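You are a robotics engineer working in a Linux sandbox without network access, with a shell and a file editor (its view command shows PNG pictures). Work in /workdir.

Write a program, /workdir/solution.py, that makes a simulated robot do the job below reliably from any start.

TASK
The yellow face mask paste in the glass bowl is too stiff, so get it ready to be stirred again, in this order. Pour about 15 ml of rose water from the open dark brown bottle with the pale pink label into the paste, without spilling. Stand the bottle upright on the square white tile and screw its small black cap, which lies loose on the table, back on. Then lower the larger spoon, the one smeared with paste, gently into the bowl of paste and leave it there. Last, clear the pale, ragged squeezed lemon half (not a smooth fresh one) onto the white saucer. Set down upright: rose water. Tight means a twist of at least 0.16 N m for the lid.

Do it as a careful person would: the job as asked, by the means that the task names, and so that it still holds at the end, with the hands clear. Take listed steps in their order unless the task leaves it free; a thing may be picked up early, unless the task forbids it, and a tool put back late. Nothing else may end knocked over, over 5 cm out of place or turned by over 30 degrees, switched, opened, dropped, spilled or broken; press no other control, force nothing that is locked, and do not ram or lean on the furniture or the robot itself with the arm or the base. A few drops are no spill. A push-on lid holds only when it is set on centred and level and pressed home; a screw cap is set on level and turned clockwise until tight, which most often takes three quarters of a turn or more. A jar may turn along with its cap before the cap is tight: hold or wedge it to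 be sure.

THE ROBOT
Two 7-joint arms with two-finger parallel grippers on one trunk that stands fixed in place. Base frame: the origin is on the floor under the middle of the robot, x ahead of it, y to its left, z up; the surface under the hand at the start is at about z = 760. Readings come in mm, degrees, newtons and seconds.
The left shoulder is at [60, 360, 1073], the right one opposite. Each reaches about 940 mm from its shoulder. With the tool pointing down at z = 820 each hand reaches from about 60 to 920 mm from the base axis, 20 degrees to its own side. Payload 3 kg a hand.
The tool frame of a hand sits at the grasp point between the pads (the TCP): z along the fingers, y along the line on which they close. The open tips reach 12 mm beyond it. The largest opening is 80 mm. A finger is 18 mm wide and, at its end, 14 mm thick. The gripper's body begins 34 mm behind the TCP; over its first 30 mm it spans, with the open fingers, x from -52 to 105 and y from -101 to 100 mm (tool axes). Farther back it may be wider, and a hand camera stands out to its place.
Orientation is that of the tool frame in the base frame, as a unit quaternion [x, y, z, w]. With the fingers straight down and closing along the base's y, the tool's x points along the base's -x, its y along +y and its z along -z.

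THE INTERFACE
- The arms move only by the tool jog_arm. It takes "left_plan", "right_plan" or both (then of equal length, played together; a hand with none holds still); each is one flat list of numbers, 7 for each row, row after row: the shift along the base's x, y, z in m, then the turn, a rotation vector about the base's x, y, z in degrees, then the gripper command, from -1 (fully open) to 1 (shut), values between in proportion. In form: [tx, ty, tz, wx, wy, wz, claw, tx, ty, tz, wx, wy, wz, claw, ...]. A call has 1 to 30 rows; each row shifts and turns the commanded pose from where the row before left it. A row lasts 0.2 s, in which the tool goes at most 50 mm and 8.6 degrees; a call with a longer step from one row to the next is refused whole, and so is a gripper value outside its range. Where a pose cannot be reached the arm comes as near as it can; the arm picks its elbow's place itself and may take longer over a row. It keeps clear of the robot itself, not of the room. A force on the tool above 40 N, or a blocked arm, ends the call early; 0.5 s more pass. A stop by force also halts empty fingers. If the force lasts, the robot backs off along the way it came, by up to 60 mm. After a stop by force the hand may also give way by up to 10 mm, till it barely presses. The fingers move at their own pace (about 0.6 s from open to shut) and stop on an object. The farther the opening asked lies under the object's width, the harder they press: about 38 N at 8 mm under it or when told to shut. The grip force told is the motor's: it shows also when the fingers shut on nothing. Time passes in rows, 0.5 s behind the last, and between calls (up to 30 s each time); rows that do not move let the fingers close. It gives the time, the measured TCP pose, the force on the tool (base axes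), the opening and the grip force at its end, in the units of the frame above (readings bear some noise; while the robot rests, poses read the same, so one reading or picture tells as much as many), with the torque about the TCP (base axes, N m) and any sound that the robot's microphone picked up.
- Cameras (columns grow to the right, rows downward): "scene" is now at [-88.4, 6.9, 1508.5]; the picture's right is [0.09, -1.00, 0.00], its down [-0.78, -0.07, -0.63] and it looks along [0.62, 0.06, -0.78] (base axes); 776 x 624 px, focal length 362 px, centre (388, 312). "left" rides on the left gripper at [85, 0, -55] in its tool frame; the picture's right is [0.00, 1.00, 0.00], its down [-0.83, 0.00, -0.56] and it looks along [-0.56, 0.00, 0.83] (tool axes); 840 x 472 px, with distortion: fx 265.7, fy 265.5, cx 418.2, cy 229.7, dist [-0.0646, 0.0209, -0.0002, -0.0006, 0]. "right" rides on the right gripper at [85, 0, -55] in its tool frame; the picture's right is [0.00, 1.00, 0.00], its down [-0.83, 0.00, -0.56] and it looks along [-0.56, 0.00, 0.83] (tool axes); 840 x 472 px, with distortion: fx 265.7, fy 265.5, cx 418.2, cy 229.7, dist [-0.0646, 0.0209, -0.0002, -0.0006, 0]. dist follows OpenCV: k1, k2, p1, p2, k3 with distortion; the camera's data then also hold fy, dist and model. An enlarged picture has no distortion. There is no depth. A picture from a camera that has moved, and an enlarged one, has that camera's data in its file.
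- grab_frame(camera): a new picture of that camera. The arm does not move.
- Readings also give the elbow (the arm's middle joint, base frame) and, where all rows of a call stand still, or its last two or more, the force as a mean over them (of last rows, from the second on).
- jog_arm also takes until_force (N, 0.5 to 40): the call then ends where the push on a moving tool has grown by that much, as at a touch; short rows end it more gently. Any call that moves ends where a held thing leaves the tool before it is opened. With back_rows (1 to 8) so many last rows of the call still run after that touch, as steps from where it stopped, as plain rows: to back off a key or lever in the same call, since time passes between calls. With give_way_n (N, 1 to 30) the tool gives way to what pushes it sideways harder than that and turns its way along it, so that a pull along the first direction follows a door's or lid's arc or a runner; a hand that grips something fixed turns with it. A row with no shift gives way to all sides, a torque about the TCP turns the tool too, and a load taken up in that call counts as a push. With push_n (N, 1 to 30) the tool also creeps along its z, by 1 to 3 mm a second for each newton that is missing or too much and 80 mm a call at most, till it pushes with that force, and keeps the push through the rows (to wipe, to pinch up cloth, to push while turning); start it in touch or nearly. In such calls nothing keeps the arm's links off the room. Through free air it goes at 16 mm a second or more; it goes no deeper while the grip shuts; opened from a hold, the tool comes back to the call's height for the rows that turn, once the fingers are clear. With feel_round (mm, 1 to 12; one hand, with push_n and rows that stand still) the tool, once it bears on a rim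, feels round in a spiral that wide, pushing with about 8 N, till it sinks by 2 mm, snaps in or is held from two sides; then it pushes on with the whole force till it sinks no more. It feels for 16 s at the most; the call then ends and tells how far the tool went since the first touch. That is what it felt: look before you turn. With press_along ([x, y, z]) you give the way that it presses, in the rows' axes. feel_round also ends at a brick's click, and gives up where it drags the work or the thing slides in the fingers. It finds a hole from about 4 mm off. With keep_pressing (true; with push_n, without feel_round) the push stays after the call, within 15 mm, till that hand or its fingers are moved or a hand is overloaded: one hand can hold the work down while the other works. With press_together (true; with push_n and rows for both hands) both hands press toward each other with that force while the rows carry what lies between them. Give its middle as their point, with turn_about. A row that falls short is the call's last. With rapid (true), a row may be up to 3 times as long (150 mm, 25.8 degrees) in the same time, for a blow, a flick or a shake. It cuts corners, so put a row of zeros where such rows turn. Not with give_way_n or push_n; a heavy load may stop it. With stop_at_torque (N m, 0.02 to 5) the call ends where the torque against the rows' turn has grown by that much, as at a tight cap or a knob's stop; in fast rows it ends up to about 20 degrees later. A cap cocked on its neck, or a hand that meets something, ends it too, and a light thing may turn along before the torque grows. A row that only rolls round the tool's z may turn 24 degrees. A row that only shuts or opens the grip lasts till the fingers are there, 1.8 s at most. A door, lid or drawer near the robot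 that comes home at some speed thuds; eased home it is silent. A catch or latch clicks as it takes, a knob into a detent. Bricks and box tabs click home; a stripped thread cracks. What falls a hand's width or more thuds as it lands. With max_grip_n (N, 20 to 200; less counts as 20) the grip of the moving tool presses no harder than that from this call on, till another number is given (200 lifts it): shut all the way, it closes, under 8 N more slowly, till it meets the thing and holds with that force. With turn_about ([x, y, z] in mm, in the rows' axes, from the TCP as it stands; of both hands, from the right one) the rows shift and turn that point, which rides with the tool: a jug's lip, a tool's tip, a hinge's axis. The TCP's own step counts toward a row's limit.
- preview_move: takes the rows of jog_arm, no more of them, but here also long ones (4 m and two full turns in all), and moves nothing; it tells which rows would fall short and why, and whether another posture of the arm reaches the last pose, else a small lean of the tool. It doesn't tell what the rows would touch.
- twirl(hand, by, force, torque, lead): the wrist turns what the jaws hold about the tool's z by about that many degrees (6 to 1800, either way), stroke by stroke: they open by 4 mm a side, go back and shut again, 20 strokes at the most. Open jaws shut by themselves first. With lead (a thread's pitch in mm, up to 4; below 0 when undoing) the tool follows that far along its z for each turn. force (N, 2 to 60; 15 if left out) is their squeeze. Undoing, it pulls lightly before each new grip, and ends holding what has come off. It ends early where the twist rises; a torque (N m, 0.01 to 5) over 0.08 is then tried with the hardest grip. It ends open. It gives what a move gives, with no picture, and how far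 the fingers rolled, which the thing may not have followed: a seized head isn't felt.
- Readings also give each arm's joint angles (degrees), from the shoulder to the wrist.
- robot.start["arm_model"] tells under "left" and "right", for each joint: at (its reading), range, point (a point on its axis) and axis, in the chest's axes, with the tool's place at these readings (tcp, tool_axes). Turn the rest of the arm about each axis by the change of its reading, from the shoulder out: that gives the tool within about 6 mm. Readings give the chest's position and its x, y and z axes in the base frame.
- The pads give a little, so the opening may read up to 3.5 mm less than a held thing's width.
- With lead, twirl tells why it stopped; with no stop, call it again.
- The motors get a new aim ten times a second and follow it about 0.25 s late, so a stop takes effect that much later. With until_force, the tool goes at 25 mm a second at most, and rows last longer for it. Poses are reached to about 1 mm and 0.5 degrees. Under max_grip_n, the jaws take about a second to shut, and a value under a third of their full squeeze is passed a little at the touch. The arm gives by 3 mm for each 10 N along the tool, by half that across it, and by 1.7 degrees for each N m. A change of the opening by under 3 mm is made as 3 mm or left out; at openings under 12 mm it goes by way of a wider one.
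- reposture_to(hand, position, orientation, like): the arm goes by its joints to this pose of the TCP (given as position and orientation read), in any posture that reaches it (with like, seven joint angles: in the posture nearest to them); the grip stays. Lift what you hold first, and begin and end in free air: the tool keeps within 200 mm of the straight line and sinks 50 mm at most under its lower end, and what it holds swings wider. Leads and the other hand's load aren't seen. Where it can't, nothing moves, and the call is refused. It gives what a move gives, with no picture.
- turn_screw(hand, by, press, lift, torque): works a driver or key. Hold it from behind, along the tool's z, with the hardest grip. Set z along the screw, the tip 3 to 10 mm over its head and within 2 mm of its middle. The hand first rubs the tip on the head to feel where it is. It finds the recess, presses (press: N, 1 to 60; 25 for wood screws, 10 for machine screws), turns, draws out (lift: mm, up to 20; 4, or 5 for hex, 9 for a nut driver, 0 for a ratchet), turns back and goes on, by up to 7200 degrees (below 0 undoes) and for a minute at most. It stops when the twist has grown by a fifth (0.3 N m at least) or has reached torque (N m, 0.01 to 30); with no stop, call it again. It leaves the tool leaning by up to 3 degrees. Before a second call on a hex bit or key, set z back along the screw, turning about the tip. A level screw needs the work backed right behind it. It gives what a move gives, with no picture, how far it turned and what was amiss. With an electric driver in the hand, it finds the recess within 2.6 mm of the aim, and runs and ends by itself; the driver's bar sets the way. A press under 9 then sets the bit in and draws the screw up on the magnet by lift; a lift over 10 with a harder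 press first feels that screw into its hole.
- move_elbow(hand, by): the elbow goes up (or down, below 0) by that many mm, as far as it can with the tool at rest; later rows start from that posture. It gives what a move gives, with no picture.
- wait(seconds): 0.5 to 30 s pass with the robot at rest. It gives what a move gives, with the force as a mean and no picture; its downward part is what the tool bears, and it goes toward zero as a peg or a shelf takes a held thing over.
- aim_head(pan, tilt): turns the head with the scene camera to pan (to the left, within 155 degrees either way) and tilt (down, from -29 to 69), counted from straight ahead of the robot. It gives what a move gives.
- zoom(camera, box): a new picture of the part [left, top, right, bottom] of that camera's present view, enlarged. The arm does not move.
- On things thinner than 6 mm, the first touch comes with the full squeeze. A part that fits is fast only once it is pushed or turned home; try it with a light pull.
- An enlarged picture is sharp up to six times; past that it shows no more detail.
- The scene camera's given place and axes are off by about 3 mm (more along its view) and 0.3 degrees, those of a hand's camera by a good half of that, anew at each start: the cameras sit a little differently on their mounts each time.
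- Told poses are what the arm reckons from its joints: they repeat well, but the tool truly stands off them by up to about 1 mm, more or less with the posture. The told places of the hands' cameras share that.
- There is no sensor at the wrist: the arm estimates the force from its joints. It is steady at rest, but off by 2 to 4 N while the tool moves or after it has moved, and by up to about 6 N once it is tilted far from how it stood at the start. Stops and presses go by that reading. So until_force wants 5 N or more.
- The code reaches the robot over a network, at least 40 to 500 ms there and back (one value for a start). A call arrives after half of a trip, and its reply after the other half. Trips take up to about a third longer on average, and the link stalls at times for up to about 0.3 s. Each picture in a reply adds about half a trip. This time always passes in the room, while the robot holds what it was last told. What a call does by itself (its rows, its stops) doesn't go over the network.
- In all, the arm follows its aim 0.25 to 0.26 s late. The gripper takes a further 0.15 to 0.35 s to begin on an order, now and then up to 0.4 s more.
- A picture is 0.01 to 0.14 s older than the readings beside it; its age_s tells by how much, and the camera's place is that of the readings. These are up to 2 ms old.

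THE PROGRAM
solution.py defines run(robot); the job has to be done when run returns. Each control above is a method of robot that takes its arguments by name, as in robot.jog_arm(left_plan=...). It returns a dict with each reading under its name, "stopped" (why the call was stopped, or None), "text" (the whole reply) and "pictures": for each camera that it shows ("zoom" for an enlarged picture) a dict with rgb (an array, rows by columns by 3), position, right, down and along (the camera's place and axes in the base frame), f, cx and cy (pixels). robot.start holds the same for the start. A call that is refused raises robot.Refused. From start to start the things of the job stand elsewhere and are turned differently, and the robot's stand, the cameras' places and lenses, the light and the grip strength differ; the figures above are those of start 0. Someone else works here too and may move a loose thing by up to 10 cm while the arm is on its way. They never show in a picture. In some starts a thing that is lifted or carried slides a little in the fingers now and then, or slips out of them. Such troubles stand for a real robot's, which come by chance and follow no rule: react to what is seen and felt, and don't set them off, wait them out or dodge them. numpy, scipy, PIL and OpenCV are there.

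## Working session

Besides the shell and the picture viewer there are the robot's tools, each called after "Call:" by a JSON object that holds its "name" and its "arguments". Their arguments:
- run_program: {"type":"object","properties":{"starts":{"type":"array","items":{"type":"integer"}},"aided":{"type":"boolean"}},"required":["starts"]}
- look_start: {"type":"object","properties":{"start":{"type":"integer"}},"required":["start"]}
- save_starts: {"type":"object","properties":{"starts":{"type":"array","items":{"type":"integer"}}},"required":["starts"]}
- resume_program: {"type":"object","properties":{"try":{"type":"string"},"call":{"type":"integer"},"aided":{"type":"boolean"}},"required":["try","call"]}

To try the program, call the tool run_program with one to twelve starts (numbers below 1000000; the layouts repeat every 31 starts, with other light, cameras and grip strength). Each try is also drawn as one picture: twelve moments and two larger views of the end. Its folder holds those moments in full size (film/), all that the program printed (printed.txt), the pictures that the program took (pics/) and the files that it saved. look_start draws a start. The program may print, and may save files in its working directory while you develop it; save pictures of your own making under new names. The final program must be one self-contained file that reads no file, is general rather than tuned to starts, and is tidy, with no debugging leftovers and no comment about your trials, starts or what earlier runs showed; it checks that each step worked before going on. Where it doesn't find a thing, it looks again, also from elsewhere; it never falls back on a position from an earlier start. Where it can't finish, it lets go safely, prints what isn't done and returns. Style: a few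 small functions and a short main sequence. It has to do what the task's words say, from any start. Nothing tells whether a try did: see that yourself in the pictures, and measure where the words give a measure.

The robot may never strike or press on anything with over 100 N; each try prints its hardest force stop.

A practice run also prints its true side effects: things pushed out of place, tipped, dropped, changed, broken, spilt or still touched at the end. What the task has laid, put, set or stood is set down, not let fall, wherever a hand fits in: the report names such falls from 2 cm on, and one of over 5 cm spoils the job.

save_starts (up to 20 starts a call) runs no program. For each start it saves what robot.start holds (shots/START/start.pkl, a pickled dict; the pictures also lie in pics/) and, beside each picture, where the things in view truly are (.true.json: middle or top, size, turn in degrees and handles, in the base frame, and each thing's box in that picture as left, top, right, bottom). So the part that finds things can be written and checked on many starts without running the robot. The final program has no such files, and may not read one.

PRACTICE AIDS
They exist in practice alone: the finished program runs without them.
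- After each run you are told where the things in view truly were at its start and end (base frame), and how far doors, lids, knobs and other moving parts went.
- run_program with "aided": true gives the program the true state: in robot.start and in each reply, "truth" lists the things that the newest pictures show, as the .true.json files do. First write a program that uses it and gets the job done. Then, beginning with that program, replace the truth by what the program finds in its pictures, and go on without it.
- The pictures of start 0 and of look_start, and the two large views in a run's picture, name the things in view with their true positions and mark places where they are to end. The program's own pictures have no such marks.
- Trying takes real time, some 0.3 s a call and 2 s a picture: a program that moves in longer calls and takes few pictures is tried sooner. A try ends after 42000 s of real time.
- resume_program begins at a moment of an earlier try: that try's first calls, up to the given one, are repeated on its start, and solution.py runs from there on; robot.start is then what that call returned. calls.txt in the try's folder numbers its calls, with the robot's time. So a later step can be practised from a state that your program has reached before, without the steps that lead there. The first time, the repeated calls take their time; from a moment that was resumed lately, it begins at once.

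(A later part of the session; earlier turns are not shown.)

```bash
cd /workdir; python3 -c "
import json,pickle
for s in range(31):
    th={}
    for c in ['scene','left','right']:
        for t in json.load(open(f'shots/{s}/pics/000_{c}.true.json'))['things']:
            th[(t['name'],tuple(t['centre']))]=t
    g=lambda n:[ (t['centre'][:2],t.get('yaw')) for k,t in th.items() if n in k[0]]
    print(s,'B',g('bottle'),'M',g('mixing'),'T',g('tile'),'S',g('dessert'),'L',g('squeezed'),'Sa',g('saucer'))
    for k,t in th.items():
        if k[0]=='lid' and t['centre'][2]<800: print('      ',t)
"
python3 - <<'E'
import pickle,cv2,numpy as np
ims=[]
for s in range(1,7):
    d=pickle.load(open(f'/workdir/shots/{s}/start.pkl','rb'))
    ims.append(d['pictures']['scene']['rgb'][100:500,:,::-1])
cv2.imwrite('/workdir/m1.png',np.vstack([np.hstack(ims[i:i+2]) for i in (0,2,4)]))
E
```

```text
0 B [([430.0, -94.0], 88.0)] M [([782.0, -180.0], 173.0)] T [([605.0, -195.0], -4.0)] S [([550.0, 265.0], -158.0)] L [([618.0, 75.0], None)] Sa [([738.0, 216.0], -84.0)]
1 B [([594.0, -227.0], 132.0)] M [([820.0, -79.0], 73.0)] T [([508.0, -89.0], 178.0)] S [([591.0, 180.0], 167.0)] L [([568.0, 25.0], None)] Sa [([826.0, 137.0], 96.0)]
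       {'name': 'lid', 'centre': [390.0, -90.0, 770.0], 'size': [33.0, 33.0, 20.0], 'yaw': 90.0, 'tilt': 0, 'foot_top_z': [760.0, 780.0], 'box': [579, -15, 617, 17]}
2 B [([569.0, -248.0], 38.0)] M [([816.0, -71.0], 4.0)] T [([512.0, -106.0], 52.0)] S [([371.0, 127.0], -82.0)] L [([568.0, 25.0], None)] Sa [([776.0, 176.0], -129.0)]
       {'name': 'lid', 'centre': [390.0, -90.0, 770.0], 'size': [33.0, 33.0, 20.0], 'yaw': 90.0, 'tilt': 0, 'foot_top_z': [760.0, 780.0], 'box': [555, 48, 587, 77]}
3 B [([373.0, -97.0], -30.0)] M [([771.0, -71.0], -132.0)] T [([519.0, -190.0], 81.0)] S [([396.0, 273.0], -35.0)] L [([568.0, 125.0], None)] Sa [([765.0, 193.0], -170.0)]
       {'name': 'lid', 'centre': [390.0, 10.0, 770.0], 'size': [33.0, 33.0, 20.0], 'yaw': 90.0, 'tilt': 0, 'foot_top_z': [760.0, 780.0]}
4 B [([730.0, -258.0], -19.0)] M [([792.0, -62.0], -26.0)] T [([569.0, -188.0], -46.0)] S [([511.0, 309.0], -128.0)] L [([718.0, 125.0], None)] Sa [([949.0, 341.0], 124.0)]
       {'name': 'lid', 'centre': [540.0, 10.0, 770.0], 'size': [33.0, 33.0, 20.0], 'yaw': 90.0, 'tilt': 0, 'foot_top_z': [760.0, 780.0], 'box': [594, 35, 629, 66]}
5 B [([651.0, -141.0], -13.0)] M [([822.0, -11.0], 32.0)] T [([342.0, -227.0], 172.0)] S [([511.0, 320.0], 159.0)] L [([568.0, 125.0], None)] Sa [([823.0, 281.0], -54.0)]
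6 B [([541.0, -176.0], -89.0)] M [([678.0, -199.0], -128.0)] T [([382.0, -220.0], 179.0)] S [([335.0, 196.0], 97.0)] L [([568.0, 25.0], None)] Sa [([768.0, 143.0], -43.0)]
       {'name': 'lid', 'centre': [390.0, -90.0, 770.0], 'size': [33.0, 33.0, 20.0], 'yaw': 90.0, 'tilt': 0, 'foot_top_z': [760.0, 780.0]}
7 B [([657.0, -112.0], -153.0)] M [([861.0, -74.0], 164.0)] T [([616.0, -224.0], 169.0)] S [([534.0, 107.0], 149.0)] L [([718.0, 75.0], None)] Sa [([878.0, 250.0], 118.0)]
       {'name': 'lid', 'centre': [540.0, -40.0, 770.0], 'size': [33.0, 33.0, 20.0], 'yaw': 90.0, 'tilt': 0, 'foot_top_z': [760.0, 780.0], 'box': [519, 157, 545, 181]}
8 B [([589.0, -31.0], -142.0)] M [([830.0, -14.0], -128.0)] T [([467.0, -246.0], 138.0)] S [([373.0, 185.0], -172.0)] L [([568.0, 125.0], None)] Sa [([753.0, 207.0], 67.0)]
       {'name': 'lid', 'centre': [390.0, 10.0, 770.0], 'size': [33.0, 33.0, 20.0], 'yaw': 90.0, 'tilt': 0, 'foot_top_z': [760.0, 780.0]}
9 B [([557.0, -31.0], -62.0)] M [([852.0, -106.0], -126.0)] T [([475.0, -225.0], 71.0)] S [([433.0, 155.0], -142.0)] L [([618.0, 75.0], None)] Sa [([668.0, 268.0], -10.0)]
       {'name': 'lid', 'centre': [440.0, -40.0, 770.0], 'size': [33.0, 33.0, 20.0], 'yaw': 90.0, 'tilt': 0, 'foot_top_z': [760.0, 780.0], 'box': [527, -16, 560, 18]}
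10 B [([789.0, -266.0], 94.0)] M [([658.0, -287.0], -80.0)] T [([495.0, -322.0], -6.0)] S [([507.0, -2.0], 145.0)] L [([718.0, -25.0], None)] Sa [([736.0, 158.0], -156.0)]
       {'name': 'lid', 'centre': [540.0, -140.0, 770.0], 'size': [33.0, 33.0, 20.0], 'yaw': 90.0, 'tilt': 0, 'foot_top_z': [760.0, 780.0], 'box': [570, 124, 599, 150]}
11 B [([374.0, -246.0], -125.0)] M [([758.0, -163.0], -123.0)] T [([343.0, -118.0], 6.0)] S [([474.0, 294.0], -171.0)] L [([568.0, 125.0], None)] Sa [([771.0, 237.0], 98.0)]
       {'name': 'lid', 'centre': [390.0, 10.0, 770.0], 'size': [33.0, 33.0, 20.0], 'yaw': 90.0, 'tilt': 0, 'foot_top_z': [760.0, 780.0]}
12 B [([718.0, -142.0], -77.0)] M [([822.0, -74.0], -171.0)] T [([636.0, -45.0], -170.0)] S [([423.0, 257.0], 121.0)] L [([668.0, 125.0], None)] Sa [([890.0, 276.0], 116.0)]
       {'name': 'lid', 'centre': [490.0, 10.0, 770.0], 'size': [33.0, 33.0, 20.0], 'yaw': 90.0, 'tilt': 0, 'foot_top_z': [760.0, 780.0], 'box': [640, 21, 686, 57]}
13 B [([655.0, -112.0], -118.0)] M [([583.0, 106.0], 90.0)] T [([533.0, -128.0], -38.0)] S [([545.0, 301.0], -54.0)] L [([718.0, 125.0], None)] Sa [([877.0, 80.0], -98.0)]
       {'name': 'lid', 'centre': [540.0, 10.0, 770.0], 'size': [33.0, 33.0, 20.0], 'yaw': 90.0, 'tilt': 0, 'foot_top_z': [760.0, 780.0], 'box': [549, 137, 582, 166]}
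14 B [([479.0, -176.0], 162.0)] M [([625.0, -88.0], 17.0)] T [([369.0, -153.0], -90.0)] S [([412.0, 160.0], 179.0)] L [([568.0, 125.0], None)] Sa [([756.0, 130.0], 151.0)]
       {'name': 'lid', 'centre': [390.0, 10.0, 770.0], 'size': [33.0, 33.0, 20.0], 'yaw': 90.0, 'tilt': 0, 'foot_top_z': [760.0, 780.0], 'box': [569, 46, 604, 77]}
15 B [([431.0, -128.0], 102.0)] M [([812.0, -84.0], 22.0)] T [([658.0, -213.0], -76.0)] S [([489.0, 281.0], -143.0)] L [([618.0, 75.0], None)] Sa [([710.0, 251.0], 69.0)]
       {'name': 'lid', 'centre': [440.0, -40.0, 770.0], 'size': [33.0, 33.0, 20.0], 'yaw': 90.0, 'tilt': 0, 'foot_top_z': [760.0, 780.0], 'box': [684, -19, 736, 4]}
16 B [([474.0, -230.0], -75.0)] M [([827.0, 1.0], 44.0)] T [([716.0, -187.0], -134.0)] S [([588.0, -83.0], -73.0)] L [([668.0, 125.0], None)] Sa [([825.0, 231.0], 62.0)]
       {'name': 'lid', 'centre': [490.0, 10.0, 770.0], 'size': [33.0, 33.0, 20.0], 'yaw': 90.0, 'tilt': 0, 'foot_top_z': [760.0, 780.0], 'box': [645, 82, 684, 112]}
17 B [([661.0, -123.0], 40.0)] M [([790.0, -23.0], 23.0)] T [([478.0, -196.0], 5.0)] S [([318.0, 214.0], 52.0)] L [([568.0, 125.0], None)] Sa [([751.0, 243.0], -33.0)]
       {'name': 'lid', 'centre': [390.0, 10.0, 770.0], 'size': [33.0, 33.0, 20.0], 'yaw': 90.0, 'tilt': 0, 'foot_top_z': [760.0, 780.0], 'box': [562, 8, 601, 46]}
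18 B [([691.0, -83.0], -84.0)] M [([676.0, -238.0], 68.0)] T [([419.0, -311.0], 157.0)] S [([354.0, 216.0], -55.0)] L [([568.0, 25.0], None)] Sa [([814.0, 116.0], -167.0)]
       {'name': 'lid', 'centre': [390.0, -90.0, 770.0], 'size': [33.0, 33.0, 20.0], 'yaw': 90.0, 'tilt': 0, 'foot_top_z': [760.0, 780.0], 'box': [660, -17, 713, 9]}
19 B [([494.0, 107.0], 125.0)] M [([719.0, -156.0], -104.0)] T [([392.0, -237.0], 79.0)] S [([383.0, 166.0], 103.0)] L [([618.0, 125.0], None)] Sa [([879.0, 320.0], 69.0)]
       {'name': 'lid', 'centre': [440.0, 10.0, 770.0], 'size': [33.0, 33.0, 20.0], 'yaw': 90.0, 'tilt': 0, 'foot_top_z': [760.0, 780.0], 'box': [611, 34, 655, 72]}
20 B [([591.0, 100.0], 167.0)] M [([771.0, -102.0], 31.0)] T [([640.0, -284.0], -33.0)] S [([498.0, 272.0], 140.0)] L [([718.0, 75.0], None)] Sa [([889.0, 210.0], -26.0)]
       {'name': 'lid', 'centre': [540.0, -40.0, 770.0], 'size': [33.0, 33.0, 20.0], 'yaw': 90.0, 'tilt': 0, 'foot_top_z': [760.0, 780.0], 'box': [514, 139, 538, 163]}
21 B [([362.0, -141.0], -78.0)] M [([706.0, 25.0], 142.0)] T [([609.0, -188.0], 58.0)] S [([346.0, 185.0], -90.0)] L [([568.0, 125.0], None)] Sa [([802.0, 225.0], -64.0)]
       {'name': 'lid', 'centre': [390.0, 10.0, 770.0], 'size': [33.0, 33.0, 20.0], 'yaw': 90.0, 'tilt': 0, 'foot_top_z': [760.0, 780.0]}
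22 B [([514.0, -2.0], -112.0)] M [([685.0, -81.0], 70.0)] T [([514.0, -295.0], -33.0)] S [([368.0, 117.0], -147.0)] L [([618.0, 75.0], None)] Sa [([629.0, 229.0], 109.0)]
       {'name': 'lid', 'centre': [440.0, -40.0, 770.0], 'size': [33.0, 33.0, 20.0], 'yaw': 90.0, 'tilt': 0, 'foot_top_z': [760.0, 780.0], 'box': [580, 64, 620, 99]}
23 B [([782.0, -244.0], 168.0)] M [([890.0, -108.0], 101.0)] T [([577.0, -199.0], -39.0)] S [([527.0, 173.0], 8.0)] L [([718.0, 75.0], None)] Sa [([911.0, 164.0], 6.0)]
       {'name': 'lid', 'centre': [540.0, -40.0, 770.0], 'size': [33.0, 33.0, 20.0], 'yaw': 90.0, 'tilt': 0, 'foot_top_z': [760.0, 780.0], 'box': [567, 83, 599, 111]}
24 B [([537.0, -309.0], 27.0)] M [([843.0, -219.0], 34.0)] T [([587.0, -178.0], 38.0)] S [([413.0, 21.0], 151.0)] L [([618.0, 25.0], None)] Sa [([582.0, 193.0], -178.0)]
       {'name': 'lid', 'centre': [440.0, -90.0, 770.0], 'size': [33.0, 33.0, 20.0], 'yaw': 90.0, 'tilt': 0, 'foot_top_z': [760.0, 780.0], 'box': [559, 93, 589, 120]}
25 B [([318.0, -113.0], 64.0)] M [([743.0, -140.0], 57.0)] T [([475.0, -124.0], 1.0)] S [([369.0, 83.0], 149.0)] L [([568.0, 25.0], None)] Sa [([713.0, 118.0], -167.0)]
       {'name': 'lid', 'centre': [390.0, -90.0, 770.0], 'size': [33.0, 33.0, 20.0], 'yaw': 90.0, 'tilt': 0, 'foot_top_z': [760.0, 780.0], 'box': [562, 26, 601, 63]}
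26 B [([638.0, -123.0], -58.0)] M [([852.0, 36.0], -81.0)] T [([540.0, -251.0], 130.0)] S [([470.0, 289.0], -75.0)] L [([668.0, 125.0], None)] Sa [([923.0, 356.0], -59.0)]
       {'name': 'lid', 'centre': [490.0, 10.0, 770.0], 'size': [33.0, 33.0, 20.0], 'yaw': 90.0, 'tilt': 0, 'foot_top_z': [760.0, 780.0], 'box': [595, 89, 635, 124]}
27 B [([397.0, -166.0], 74.0)] M [([688.0, -211.0], -52.0)] T [([499.0, -159.0], -96.0)] S [([376.0, 101.0], -90.0)] L [([568.0, 25.0], None)] Sa [([639.0, 184.0], -116.0)]
       {'name': 'lid', 'centre': [390.0, -90.0, 770.0], 'size': [33.0, 33.0, 20.0], 'yaw': 90.0, 'tilt': 0, 'foot_top_z': [760.0, 780.0], 'box': [633, -16, 682, 17]}
28 B [([731.0, -128.0], -5.0)] M [([826.0, -197.0], -92.0)] T [([479.0, -354.0], 69.0)] S [([439.0, 103.0], 123.0)] L [([668.0, -25.0], None)] Sa [([885.0, 9.0], 178.0)]
       {'name': 'lid', 'centre': [490.0, -140.0, 770.0], 'size': [33.0, 33.0, 20.0], 'yaw': 90.0, 'tilt': 0, 'foot_top_z': [760.0, 780.0], 'box': [557, 2, 597, 41]}
29 B [([605.0, -199.0], -38.0)] M [([750.0, -108.0], -157.0)] T [([526.0, -103.0], -87.0)] S [([463.0, 175.0], -49.0)] L [([718.0, 126.0], None)] Sa [([874.0, 258.0], 172.0)]
       {'name': 'lid', 'centre': [540.0, 10.0, 770.0], 'size': [33.0, 33.0, 20.0], 'yaw': 90.0, 'tilt': 0, 'foot_top_z': [760.0, 780.0], 'box': [610, 91, 646, 121]}
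30 B [([537.0, -218.0], 163.0)] M [([706.0, -135.0], -159.0)] T [([396.0, -185.0], -117.0)] S [([412.0, 135.0], 84.0)] L [([618.0, 75.0], None)] Sa [([728.0, 234.0], -53.0)]
       {'name': 'lid', 'centre': [440.0, -40.0, 770.0], 'size': [33.0, 33.0, 20.0], 'yaw': 90.0, 'tilt': 0, 'foot_top_z': [760.0, 780.0], 'box': [628, 59, 664, 88]}
```

View /workdir/m1.png

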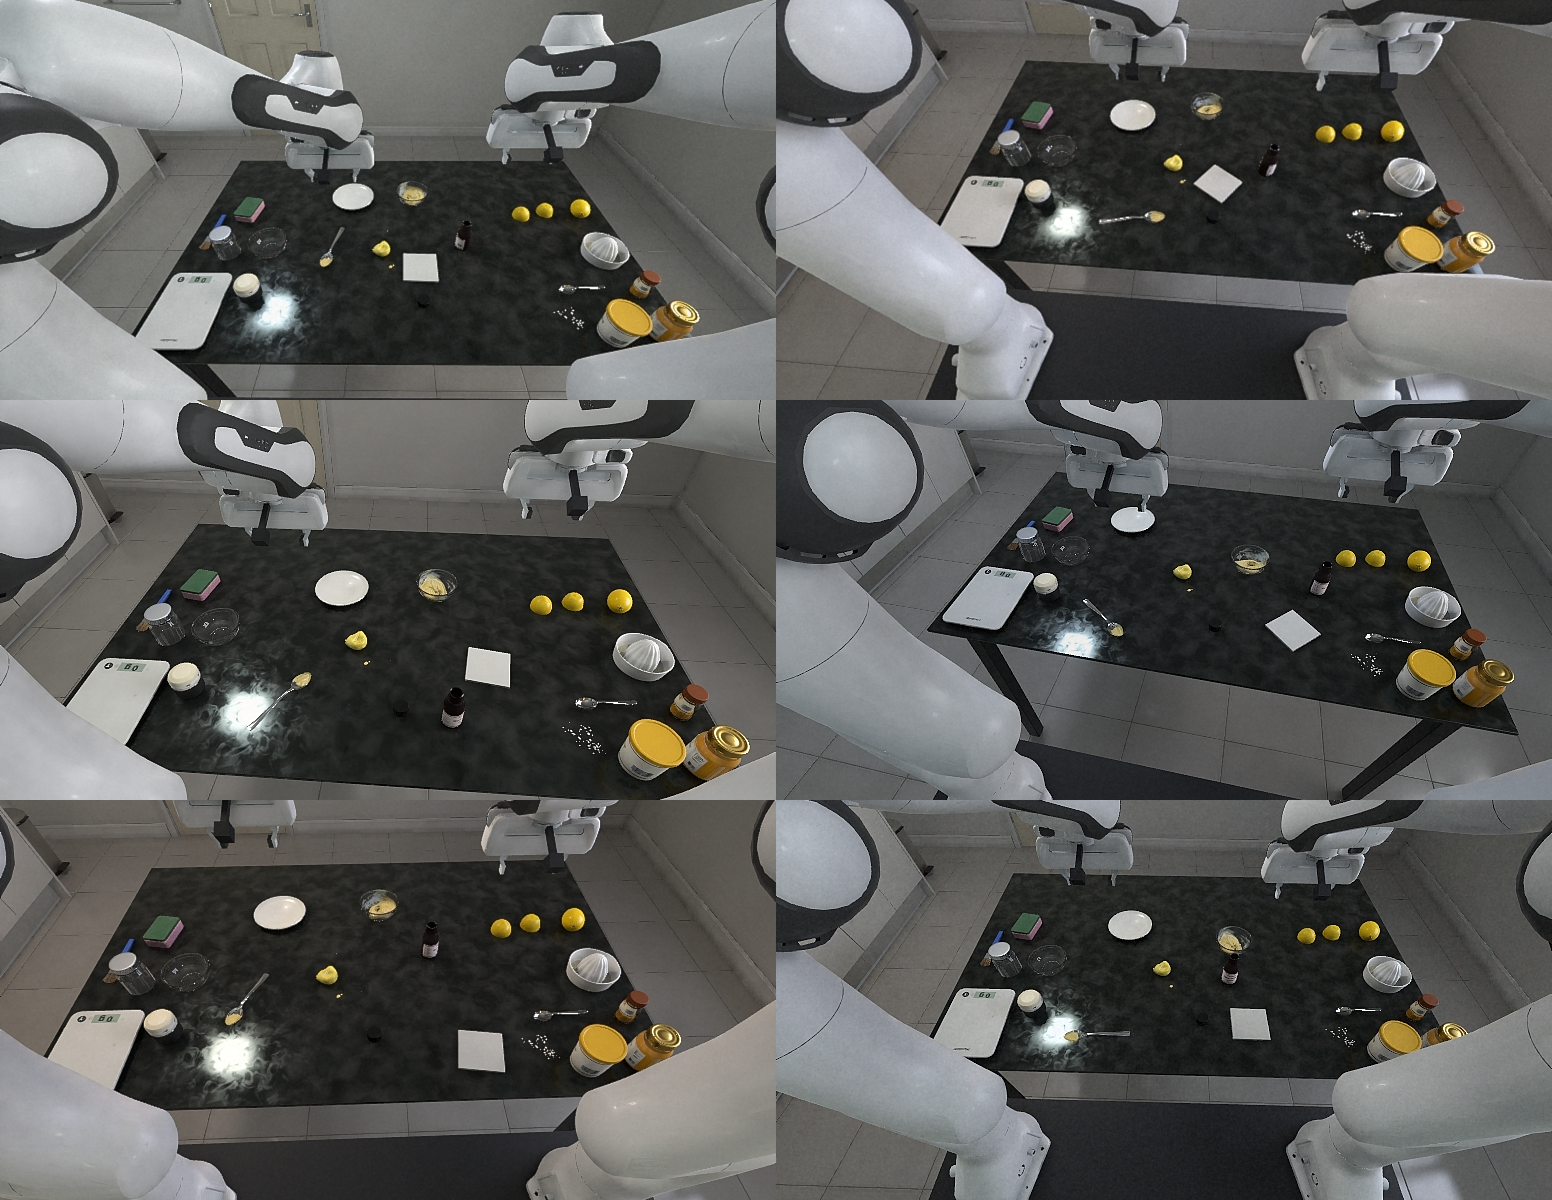

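```bash
mkdir -p /workdir/dev; cd /workdir; cat > dev/base.py <<'E'
import numpy as np, cv2, pickle, os, time
from scipy.spatial.transform import Rotation as Rot

def unit(v):
    v=np.asarray(v,float); return v/np.linalg.norm(v)

def frame(z, y):
    z=unit(z); y=np.asarray(y,float); y=unit(y-z*(y@z)); return np.column_stack([np.cross(y,z),y,z])

def down(yaw=0.0, lean=0.0):
    R=np.diag([-1.0,1.0,-1.0])
    return Rot.from_euler('z',yaw,degrees=True).as_matrix()@Rot.from_euler('y',-lean,degrees=True).as_matrix()@R

class Bot:
    def __init__(s, robot):
        s.r=robot; s.last=robot.start; s.n=0
        s.claw={h:1-2*min(robot.start[h+'_width'],80)/80 for h in('left','right')}
        for h in s.claw:
            if robot.start[h+'_gripper_force']>3: s.claw[h]=1.0
            s.claw[h]=float(np.clip(s.claw[h],-1,1))
    def pose(s,h):
        return np.array(s.last[h+'_position'],float), Rot.from_quat(s.last[h+'_orientation']).as_matrix()
    def rows(s,h,p,R,speed=40,turn=8,claw=None,n=None):
        p0,R0=s.pose(h)
        d=np.asarray(p,float)-p0; w=Rot.from_matrix(R@R0.T).as_rotvec(degrees=True)
        n=n or int(max(1,np.ceil(np.linalg.norm(d)/speed),np.ceil(np.linalg.norm(w)/turn)))
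        if claw is not None: s.claw[h]=claw
        return [list(d/n/1000)+list(w/n)+[s.claw[h]] for _ in range(n)]
    def jog(s,h,rows,**kw):
        for i in range(0,len(rows),30):
            s.last=s.r.jog_arm(**{h+'_plan':[float(x) for r in rows[i:i+30] for x in r]},**kw)
            if s.last['stopped']: print('STOPPED',s.last['stopped']); break
        return s.last
    def go(s,h,p,R=None,speed=40,turn=8,claw=None,**kw):
        if R is None: R=s.pose(h)[1]
        o=s.jog(h,s.rows(h,p,R,speed,turn,claw),**kw)
        p1,R1=s.pose(h)
        e=np.linalg.norm(p1-p); a=np.degrees(Rot.from_matrix(R1@R.T).magnitude())
        print(f"t={o['t']} go {h} {np.round(p)} err {e:.1f} mm {a:.1f} deg joints {o[h+'_joint angles']} F {o[h+'_wrist_force']} w {o[h+'_width']}")
        return o
    def grip(s,h,claw,n=1,**kw):
        s.claw[h]=claw
        o=s.jog(h,[[0]*6+[claw]]*n,**kw)
        print('grip',h,o[h+'_width'],o[h+'_gripper_force'])
        return o
    def pic(s,cam,name=None,box=None):
        o=s.r.zoom(camera=cam,box=[int(b) for b in box]) if box is not None else s.r.grab_frame(camera=cam)
        p=o['pictures']['zoom' if box is not None else cam]
        if name:
            pickle.dump({'pic':p,'truth':o.get('truth'),'state':{k:v for k,v in s.last.items() if k not in('pictures','truth')}},open(name+'.pkl','wb'))
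        s.o=o
        return p

def project(pic,P):
    d=np.asarray(P,float)-pic['position']
    z=d@pic['along']; x=d@pic['right']/z; y=d@pic['down']/z
    if pic.get('dist') is not None:
        k1,k2,p1,p2,k3=pic['dist']; r2=x*x+y*y; g=1+k1*r2+k2*r2**2+k3*r2**3
        x,y=x*g+2*p1*x*y+p2*(r2+2*x*x), y*g+p1*(r2+2*y*y)+2*p2*x*y
    return np.stack([pic['cx']+pic['f']*x,pic['cy']+pic.get('fy',pic['f'])*y],-1)

def box_round(pic,P,r):
    u,v=project(pic,P); k=r*pic['f']/((np.asarray(P)-pic['position'])@pic['along'])
    return [u-k,v-k,u+k,v+k]

def truth(o,name):
    t=o['truth']
    if isinstance(t,dict): t=t.get('things',t)
    for x in t:
        if x['name']==name and (name!='lid' or abs(x['size'][0]-33)<3): return x
E
cat > dev/e1.py <<'E'
def run(robot):
    b=Bot(robot)
    print(os.getcwd(), os.listdir('.'))
    print(robot.start['truth'])
    S=robot.start
    sc=S['pictures']['scene']
    T={n:np.array(truth(S,n)['centre']) for n in ['rose water bottle','glass mixing bowl','dessert spoon','squeezed lemon half','saucer','white test tile']}
    T['cap']=np.array([390,-90,770.])
    for n in ['rose water bottle','glass mixing bowl','dessert spoon','squeezed lemon half','cap']:
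        p=b.pic('scene','z_'+n.split()[-2 if n!='cap' else 0],box_round(sc,T[n],110))
        print(n,p['rgb'].shape,{k:v for k,v in p.items() if k!='rgb'})
    print(b.o['text'])
    B=T['rose water bottle']
    o=b.go('right',B+[20,0,170],down(0))
    print(o['text']); print(o.keys(), o['pictures'].keys())
    p=b.pic('right','r_bottle')
    b.pic('right','rz_bottle',box_round(p,B,80))
    b.go('right',B+[85,0,130],down(0))
    p=b.pic('right','r_bottle2')
    b.pic('right','rz_bottle2',box_round(p,B+[0,0,52],30))
    b.go('right',T['glass mixing bowl']+[0,0,160],down(0))
    p=b.pic('right','r_bowl')
    b.pic('right','rz_bowl',box_round(p,T['glass mixing bowl'],80))
    b.go('right',T['cap']+[0,0,160],down(0))
    b.go('right',T['cap']+[0,0,100],down(0))
    p=b.pic('right','r_cap')
    b.pic('right','rz_cap',box_round(p,T['cap'],40))
    b.go('right',[500,-300,1000],down(0))
    b.go('left',T['squeezed lemon half']+[0,0,100],down(0))
    p=b.pic('left','l_lemon')
    b.pic('left','lz_lemon',box_round(p,T['squeezed lemon half'],50))
    b.go('left',T['dessert spoon']+[0,0,130],down(0))
    p=b.pic('left','l_spoon')
    b.pic('left','lz_spoon',box_round(p,T['dessert spoon'],100))
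E
cat dev/base.py dev/e1.py > solution.py
```

```text
(no output)
```

Call:
{"name": "run_program", "arguments": {"starts": [2], "aided": true}}

```text
start 2: the program crashed; ended at 8 s after 11 calls; force stops 0; side effects: none; picture: runs/003_start2/film.png
truly, at the start (base frame, mm): rose water bottle middle [569.0, -248.0, 811.0], turned 38.0 degrees; glass mixing bowl middle [816.0, -71.0, 784.0], turned 4.0 degrees; white test tile middle [512.0, -106.0, 763.0], turned 52.0 degrees; dessert spoon middle [371.0, 127.0, 767.0], turned -82.0 degrees; squeezed lemon half middle [568.0, 25.0, 775.0]; saucer middle [776.0, 176.0, 770.0], turned -129.0 degrees; empty glass bowl middle [575.0, 375.0, 784.0], turned 90.0 degrees; lid middle [390.0, -90.0, 770.0], turned 90.0 degrees; dial middle [415.0, 385.0, 808.0], turned to 0.0 degrees (shut 0.0, open 355.0); lid middle [305.0, -555.0, 841.0], turned 110.0 degrees; teaspoon middle [435.0, -535.0, 767.0], turned 98.0 degrees; kitchen timer middle [415.0, 385.0, 777.0], turned 70.0 degrees; lid middle [565.0, 500.0, 842.0], turned 90.0 degrees
truly, at the end (base frame, mm): rose water bottle middle [569.0, -248.0, 811.0], turned 38.0 degrees; glass mixing bowl middle [816.0, -71.0, 784.0], turned 4.0 degrees; white test tile middle [512.0, -106.0, 763.0], turned 52.0 degrees; dessert spoon middle [371.0, 127.0, 767.0], turned -82.0 degrees; squeezed lemon half middle [568.0, 25.0, 775.0]; saucer middle [776.0, 176.0, 770.0], turned -129.0 degrees; fresh lemon half middle [735.0, -455.0, 774.0]; lid middle [390.0, -90.0, 770.0], turned 90.0 degrees; fresh lemon half middle [756.0, -545.0, 773.0]; teaspoon middle [435.0, -535.0, 767.0], turned 98.0 degrees; empty glass bowl middle [575.0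, 375.0, 784.0], turned 90.0 degrees; dial middle [415.0, 385.0, 808.0], turned to 0.0 degrees (shut 0.0, open 355.0); kitchen timer middle [415.0, 385.0, 777.0], turned 70.0 degrees; lemon juicer middle [560.0, -650.0, 797.0], turned 120.0 degrees; lid middle [565.0, 500.0, 842.0], turned 90.0 degrees; lemon middle [750.0, -660.0, 788.0], turned 160.0 degrees
truly, parts that move: dial turns from 0 (shut) to 355 (open) degrees: 0 at the start, 0 to 0 on the way, 0 at the end
6]), 'along': array([ 0.5548,  0.0442, -0.8308]), 'f': 2486.6, 'cx': 10.5, 'cy': 277.3, 'age_s': 0.033}
7.70 times; it has an f, cx and cy of its own
t=4.4 go right [ 589. -248.  981.] err 0.7 mm 0.1 deg joints [4.2, 5.2, 7.8, 126.1, -0.9, 48.8, 12.6] F [0.8, -0.5, 2.1] w 80.0
t: 4.4
left_position: [570.5, 109.5, 1064.4]
left_orientation: [0.0, 1.0, 0.0, 0.001]
left_wrist_force: [1.1, 0.4, 0.6]
left_torque: [-0.17, 0.11, -0.1]
left_width: 80.0
left_gripper_force: 0.1
left_joint angles: [21.1, 4.0, 5.2, 114.7, -0.4, 61.3, 26.5]
left_elbow: [154.0, 315.9, 1383.1]
right_position: [589.1, -248.0, 981.7]
right_orientation: [0.0, 1.0, 0.0, -0.001]
right_wrist_force: [0.8, -0.5, 2.1]
right_torque: [0.03, 0.05, 0.1]
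right_width: 80.0
right_gripper_force: 0.0
right_joint angles: [4.2, 5.2, 7.8, 126.1, -0.9, 48.8, 12.6]
right_elbow: [169.0, -341.2, 1379.9]
right joints allow a turn about the tool's z of: [100.0, -220.0]
chest position: [-0.3, 0.0, 1072.8]
chest axes: [[1.0, 0.0001, 0.0003], [-0.0001, 1.0, 0.0], [-0.0003, 0.0, 1.0]]
head pan, tilt: [4.6, 56.2]
dict_keys(['stopped', 'text', 't', 'left_position', 'left_orientation', 'left_wrist_force', 'left_torque', 'left_width', 'left_gripper_force', 'left_joint angles', 'left_elbow', 'right_position', 'right_orientation', 'right_wrist_force', 'right_torque', 'right_width', 'right_gripper_force', 'right_joint angles', 'right_elbow', "right joints allow a turn about the tool's z of", 'chest position', 'chest axes', 'head pan, tilt', 'truth', 'pictures']) dict_keys([])
t=6.7 go right [ 654. -248.  941.] err 1.3 mm 0.3 deg joints [4.1, 18.6, 6.9, 114.2, -2.9, 47.6, 12.5] F [-1.1, 0.6, 1.5] w 80.0
Traceback (most recent call last):
  File "solution.py", line 90, in run
    b.pic('right','rz_bottle2',box_round(p,B+[0,0,52],30))
    ~~~~~^^^^^^^^^^^^^^^^^^^^^^^^^^^^^^^^^^^^^^^^^^^^^^^^^
  File "solution.py", line 47, in pic
    o=s.r.zoom(camera=cam,box=[int(b) for b in box]) if box is not None else s.r.grab_frame(camera=cam)
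      ~~~~~~~~^^^^^^^^^^^^^^^^^^^^^^^^^^^^^^^^^^^^^^
Refused: -15 is not a number from 0 to 472
```

```bash
cd /workdir; ls -R runs/003_start2; cat runs/003_start2/printed.txt | head -20; cat runs/003_start2/calls.txt; ls
python3 - <<'E'
s=open('dev/base.py').read()
s=s.replace("""    def pic(s,cam,name=None,box=None):
""","""    def pic(s,cam,name=None,box=None):
        if box is not None:
            H,W=s.r.start['pictures'][cam]['rgb'].shape[:2] if cam in s.r.start['pictures'] else ((624,776) if cam=='scene' else (472,840))
            box=np.clip(box,0,[W,H,W,H])
""")
open('dev/base.py','w').write(s)
E
sed -i 's/B+\[85,0,130\]/B+[20,0,130]/' dev/e1.py; sed -i 's/b.go(.right.,B+\[20,0,170\],down(0))/b.go("right",B+[-60,0,170],down(0))/' dev/e1.py; cat dev/base.py dev/e1.py > solution.py
```

```text
runs/003_start2:
calls.txt
film
film.png
pics
printed.txt
r_bottle.pkl
r_bottle2.pkl
rz_bottle.pkl
solution.py
z_cap.pkl
z_dessert.pkl
z_lemon.pkl
z_mixing.pkl
z_water.pkl

runs/003_start2/film:
00_0s.png
01_0s.png
02_0s.png
03_5s.png
04_5s.png
05_5s.png
06_5s.png
07_5s.png
08_5s.png
09_8s.png
10_8s.png
11_8s.png

runs/003_start2/pics:
000_left.json
000_left.png
000_right.json
000_right.png
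000_scene.json
000_scene.png
001_zoom.json
001_zoom.png
002_zoom.json
002_zoom.png
003_zoom.json
003_zoom.png
004_zoom.json
004_zoom.png
005_zoom.json
005_zoom.png
007_right.json
007_right.png
008_zoom.json
008_zoom.png
011_right.json
011_right.png
/workdir/runs/003_start2 ['.link', 'solution.py', 'printed.txt', 'pics']
[{'name': 'rose water bottle', 'centre': [569.0, -248.0, 811.0], 'size': [43.0, 43.0, 103.0], 'yaw': 38.0, 'tilt': 0, 'foot_top_z': [760.0, 863.0]}, {'name': 'glass mixing bowl', 'centre': [816.0, -71.0, 784.0], 'size': [114.0, 112.0, 48.0], 'yaw': 4.0, 'tilt': 0, 'foot_top_z': [760.0, 808.0]}, {'name': 'white test tile', 'centre': [512.0, -106.0, 763.0], 'size': [100.0, 100.0, 7.0], 'yaw': 52.0, 'tilt': 0, 'foot_top_z': [760.0, 767.0]}, {'name': 'dessert spoon', 'centre': [371.0, 127.0, 767.0], 'size': [176.0, 35.0, 14.0], 'yaw': -82.0, 'tilt': 0, 'foot_top_z': [760.0, 774.0], 'handles': [[367.0, 152.0, 768.0]]}, {'name': 'squeezed lemon half', 'centre': [568.0, 25.0, 775.0], 'corners': [[544.0, 29.0, 777.0], [569.0, 2.0, 777.0], [598.0, 17.0, 777.0], [561.0, 53.0, 772.0]], 'top_z': 792.0}, {'name': 'saucer', 'centre': [776.0, 176.0, 770.0], 'size': [150.0, 146.0, 20.0], 'yaw': -129.0, 'tilt': 0, 'foot_top_z': [760.0, 780.0]}, {'name': 'empty glass bowl', 'centre': [575.0, 375.0, 784.0], 'size': [114.0, 112.0, 48.0], 'yaw': 90.0, 'tilt': 0, 'foot_top_z': [760.0, 808.0]}, {'name': 'lid', 'centre': [390.0, -90.0, 770.0], 'size': [33.0, 33.0, 20.0], 'yaw': 90.0, 'tilt': 0, 'foot_top_z': [760.0, 780.0]}, {'name': 'dial', 'centre': [415.0, 385.0, 808.0], 'moves': 'turns', 'axis': [0.0, 0.0, -1.0], 'pivot': [415.0, 385.0, 799.0], 'now': 0.0, 'shut_open': [0.0, 355.0]}, {'name': 'lid', 'centre': [305.0, -555.0, 841.0], 'size': [92.0, 92.0, 10.0], 'yaw': 110.0,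 'tilt': 0, 'foot_top_z': [836.0, 846.0]}, {'name': 'teaspoon', 'centre': [435.0, -535.0, 767.0], 'size': [140.0, 29.0, 14.0], 'yaw': 98.0, 'tilt': 0, 'foot_top_z': [760.0, 774.0], 'handles': [[438.0, -554.0, 767.0]]}, {'name': 'kitchen timer', 'centre': [415.0, 385.0, 777.0], 'size': [62.0, 62.0, 34.0], 'yaw': 70.0, 'tilt': 0, 'foot_top_z': [760.0, 794.0]}, {'name': 'lid', 'centre': [565.0, 500.0, 842.0], 'size': [61.0, 61.0, 15.0], 'yaw': 90.0, 'tilt': 0, 'foot_top_z': [834.0, 849.0]}]
rose water bottle (624, 776, 3) {'position': array([ -93.4,    5.6, 1502.2]), 'right': array([ 0.0794, -0.9968,  0.    ]), 'down': array([-0.8282, -0.066 , -0.5566]), 'along': array([ 0.5548,  0.0442, -0.8308]), 'f': 2615.8, 'cx': -467.0, 'cy': 729.4, 'age_s': 0.021}
glass mixing bowl (624, 776, 3) {'position': array([ -93.4,    5.6, 1502.2]), 'right': array([ 0.0795, -0.9968,  0.    ]), 'down': array([-0.8282, -0.066 , -0.5566]), 'along': array([ 0.5548,  0.0442, -0.8308]), 'f': 3147.1, 'cx': -36.1, 'cy': 1316.2, 'age_s': 0.018}
dessert spoon (624, 776, 3) {'position': array([ -93.4,    5.6, 1502.2]), 'right': array([ 0.0795, -0.9968,  0.    ]), 'down': array([-0.8282, -0.066 , -0.5566]), 'along': array([ 0.5548,  0.0442, -0.8308]), 'f': 2486.6, 'cx': 630.7, 'cy': 269.6, 'age_s': 0.038}
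squeezed lemon half (624, 776, 3) {'position': array([ -93.4,    5.6, 1502.2]), 'right': array([ 0.0795, -0.9968,  0.    ]), 'down': array([-0.8282, -0.066 , -0.5566]), 'along': array([ 0.5548,  0.0442, -0.8308]), 'f': 2759.1, 'cx': 298.2, 'cy': 726.6, 'age_s': 0.046}
cap (624, 776, 3) {'position': array([ -93.4,    5.6, 1502.2]), 'right': array([ 0.0795, -0.9968,  0.    ]), 'down': array([-0.8282, -0.066 , -0.5566]), 'along': array([ 0.5548,  0.0442, -0.8308]), 'f': 2486.6, 'cx': 10.5, 'cy': 277.3, 'age_s': 0.033}
7.70 times; it has an f, cx and cy of its own
t=4.4 go right [ 589. -248.  981.] err 0.7 mm 0.1 deg joints [4.2, 5.2, 7.8, 126.1, -0.9, 48.8, 12.6] F [0.8, -0.5, 2.1] w 80.0
t: 4.4
left_position: [570.5, 109.5, 1064.4]
left_orientation: [0.0, 1.0, 0.0, 0.001]
left_wrist_force: [1.1, 0.4, 0.6]
left_torque: [-0.17, 0.11, -0.1]
left_width: 80.0
left_gripper_force: 0.1
left_joint angles: [21.1, 4.0, 5.2, 114.7, -0.4, 61.3, 26.5]
left_elbow: [154.0, 315.9, 1383.1]
right_position: [589.1, -248.0, 981.7]
right_orientation: [0.0, 1.0, 0.0, -0.001]
1 0.2 s zoom
2 0.8 s zoom
3 1.3 s zoom
4 1.8 s zoom
5 2.3 s zoom
6 4.4 s jog_arm
7 4.7 s grab_frame
8 5.3 s zoom
9 6.7 s jog_arm
10 7.1 s grab_frame
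dev
m1.png
pics
runs
shots
solution.py
start0
```

Call:
{"name": "run_program", "arguments": {"starts": [2], "aided": true}}

```text
start 2: the program ran to its end; ended at 28 s after 25 calls; force stops 0; side effects: none; picture: runs/004_start2/film.png
truly, at the start (base frame, mm): rose water bottle middle [569.0, -248.0, 811.0], turned 38.0 degrees; glass mixing bowl middle [816.0, -71.0, 784.0], turned 4.0 degrees; white test tile middle [512.0, -106.0, 763.0], turned 52.0 degrees; dessert spoon middle [371.0, 127.0, 767.0], turned -82.0 degrees; squeezed lemon half middle [568.0, 25.0, 775.0]; saucer middle [776.0, 176.0, 770.0], turned -129.0 degrees; empty glass bowl middle [575.0, 375.0, 784.0], turned 90.0 degrees; lid middle [390.0, -90.0, 770.0], turned 90.0 degrees; dial middle [415.0, 385.0, 808.0], turned to 0.0 degrees (shut 0.0, open 355.0); lid middle [305.0, -555.0, 841.0], turned 110.0 degrees; teaspoon middle [435.0, -535.0, 767.0], turned 98.0 degrees; kitchen timer middle [415.0, 385.0, 777.0], turned 70.0 degrees; lid middle [565.0, 500.0, 842.0], turned 90.0 degrees
truly, at the end (base frame, mm): rose water bottle middle [569.0, -248.0, 811.0], turned 38.0 degrees; glass mixing bowl middle [816.0, -71.0, 784.0], turned 4.0 degrees; white test tile middle [512.0, -106.0, 763.0], turned 52.0 degrees; dessert spoon middle [371.0, 127.0, 767.0], turned -82.0 degrees; squeezed lemon half middle [568.0, 25.0, 775.0]; saucer middle [776.0, 176.0, 770.0], turned -129.0 degrees; lid middle [390.0, -90.0, 770.0], turned 90.0 degrees; dial middle [415.0, 385.0, 808.0], turned to 0.0 degrees (shut 0.0, open 355.0); kitchen timer middle [415.0, 385.0, 777.0], turned 70.0 degrees; teaspoon middle [435.0, -535.0, 767.0], turned 98.0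 degrees; empty glass bowl middle [575.0, 375.0, 784.0], turned 90.0 degrees; lid middle [305.0, -555.0, 841.0], turned 110.0 degrees; fresh lemon half middle [735.0, -455.0, 774.0]; cornflour tub middle [305.0, -555.0, 801.0], turned 110.0 degrees; lemon juicer middle [560.0, -650.0, 797.0], turned 120.0 degrees; fresh lemon half middle [756.0, -545.0, 773.0]
truly, parts that move: dial turns from 0 (shut) to 355 (open) degrees: 0 at the start, 0 to 0 on the way, 0 at the end
ht': array([ 0.0795, -0.9968,  0.    ]), 'down': array([-0.8282, -0.066 , -0.5566]), 'along': array([ 0.5548,  0.0442, -0.8308]), 'f': 2486.6, 'cx': 10.5, 'cy': 277.3, 'age_s': 0.033}
7.70 times; it has an f, cx and cy of its own
t=4.4 go right [ 509. -248.  981.] err 1.1 mm 0.2 deg joints [4.8, -7.2, 9.1, 141.5, 1.6, 45.8, 12.8] F [0.1, 0.3, 2.6] w 80.0
t: 4.4
left_position: [570.6, 109.4, 1064.2]
left_orientation: [0.0, 1.0, 0.0, 0.001]
left_wrist_force: [1.2, 0.8, 0.5]
left_torque: [-0.16, 0.1, 0.02]
left_width: 80.0
left_gripper_force: 0.1
left_joint angles: [21.1, 4.0, 5.2, 114.6, -0.4, 61.3, 26.5]
left_elbow: [154.0, 315.9, 1383.1]
right_position: [508.3, -248.4, 980.3]
right_orientation: [0.0, 1.0, -0.001, -0.001]
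right_wrist_force: [0.1, 0.3, 2.6]
right_torque: [-0.04, -0.03, 0.08]
right_width: 80.0
right_gripper_force: 0.0
right_joint angles: [4.8, -7.2, 9.1, 141.5, 1.6, 45.8, 12.8]
right_elbow: [100.0, -344.2, 1396.9]
right joints allow a turn about the tool's z of: [110.0, -220.0]
chest position: [-0.2, 0.0, 1072.8]
chest axes: [[1.0, 0.0, 0.0002], [0.0, 1.0, 0.0], [-0.0002, 0.0, 1.0]]
head pan, tilt: [4.6, 56.2]
dict_keys(['stopped', 'text', 't', 'left_position', 'left_orientation', 'left_wrist_force', 'left_torque', 'left_width', 'left_gripper_force', 'left_joint angles', 'left_elbow', 'right_position', 'right_orientation', 'right_wrist_force', 'right_torque', 'right_width', 'right_gripper_force', 'right_joint angles', 'right_elbow', "right joints allow a turn about the tool's z of", 'chest position', 'chest axes', 'head pan, tilt', 'truth', 'pictures']) dict_keys([])
t=6.9 go right [ 589. -248.  941.] err 1.4 mm 0.3 deg joints [3.9, 9.1, 8.1, 127.7, -1.8, 43.5, 13.1] F [-0.9, -0.4, 1.8] w 80.0
t=10.8 go right [816. -71. 944.] err 4.9 mm 0.3 deg joints [19.0, 69.2, 7.1, 26.9, -6.8, 83.7, 22.2] F [0.3, -1.9, 0.8] w 80.0
t=16.1 go right [390. -90. 930.] err 1.7 mm 0.3 deg joints [21.5, -7.2, 18.1, 150.5, 3.7, 36.3, 36.5] F [0.2, -1.0, 0.8] w 80.0
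t=18.1 go right [390. -90. 870.] err 1.1 mm 0.3 deg joints [20.7, 2.2, 18.3, 151.6, -1.1, 26.5, 40.1] F [2.4, 0.3, 1.0] w 80.0
t=22.1 go right [ 500 -300 1000] err 1.3 mm 0.5 deg joints [6.7, -12.3, 1.1, 144.0, 0.7, 48.1, 7.2] F [0.4, -0.7, 0.8] w 80.0
t=24.2 go left [568.  25. 875.] err 0.2 mm 0.2 deg joints [26.7, 25.6, 6.9, 114.5, -4.8, 40.2, 36.6] F [1.0, 0.5, -1.3] w 80.0
t=27.3 go left [371. 127. 897.] err 0.6 mm 0.4 deg joints [27.0, -8.0, 10.3, 158.4, 2.9, 29.2, 34.7] F [1.8, -0.1, -1.5] w 80.0
```

```bash
cd /workdir; cat > dev/mont.py <<'E'
import sys,pickle,cv2,numpy as np
def load(f):
    if f.endswith('.pkl'):
        d=pickle.load(open(f,'rb')); return d['pic']['rgb'][:,:,::-1].copy()
    return cv2.imread(f)
def mont(ims,cols,w=776,gamma=1.0,names=None):
    out=[]
    for i,im in enumerate(ims):
        im=cv2.resize(im,(w,int(round(im.shape[0]*w/im.shape[1]))),interpolation=cv2.INTER_AREA if im.shape[1]>w else cv2.INTER_CUBIC)
        if im.ndim==2: im=cv2.cvtColor(im,cv2.COLOR_GRAY2BGR)
        if gamma!=1: im=(255*(im/255.)**gamma).astype(np.uint8)
        if names: cv2.putText(im,names[i],(4,14),0,0.45,(0,255,255),1)
        out.append(im)
    rows=[]
    for i in range(0,len(out),cols):
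        r=out[i:i+cols]; h=max(x.shape[0] for x in r)
        r=[np.pad(x,((0,h-x.shape[0]),(0,0),(0,0))) for x in r]
        r+= [np.zeros((h,w,3),np.uint8)]*(cols-len(r))
        rows.append(np.hstack(r))
    return np.vstack(rows)
if __name__=='__main__':
    out,cols,w,g=sys.argv[1],int(sys.argv[2]),int(sys.argv[3]),float(sys.argv[4])
    fs=sys.argv[5:]
    cv2.imwrite(out,mont([load(f) for f in fs],cols,w,g,[f.split('/')[-1] for f in fs]))
E
cd runs/004_start2; python3 ../../dev/mont.py /workdir/m1.png 3 560 0.7 z_*.pkl; python3 ../../dev/mont.py /workdir/m2.png 2 760 0.7 r_bottle.pkl rz_bottle.pkl r_bottle2.pkl rz_bottle2.pkl r_bowl.pkl rz_bowl.pkl;  python3 ../../dev/mont.py /workdir/m3.png 2 760 0.7 r_cap.pkl rz_cap.pkl l_lemon.pkl lz_lemon.pkl l_spoon.pkl lz_spoon.pkl
```

```text
(no output)
```

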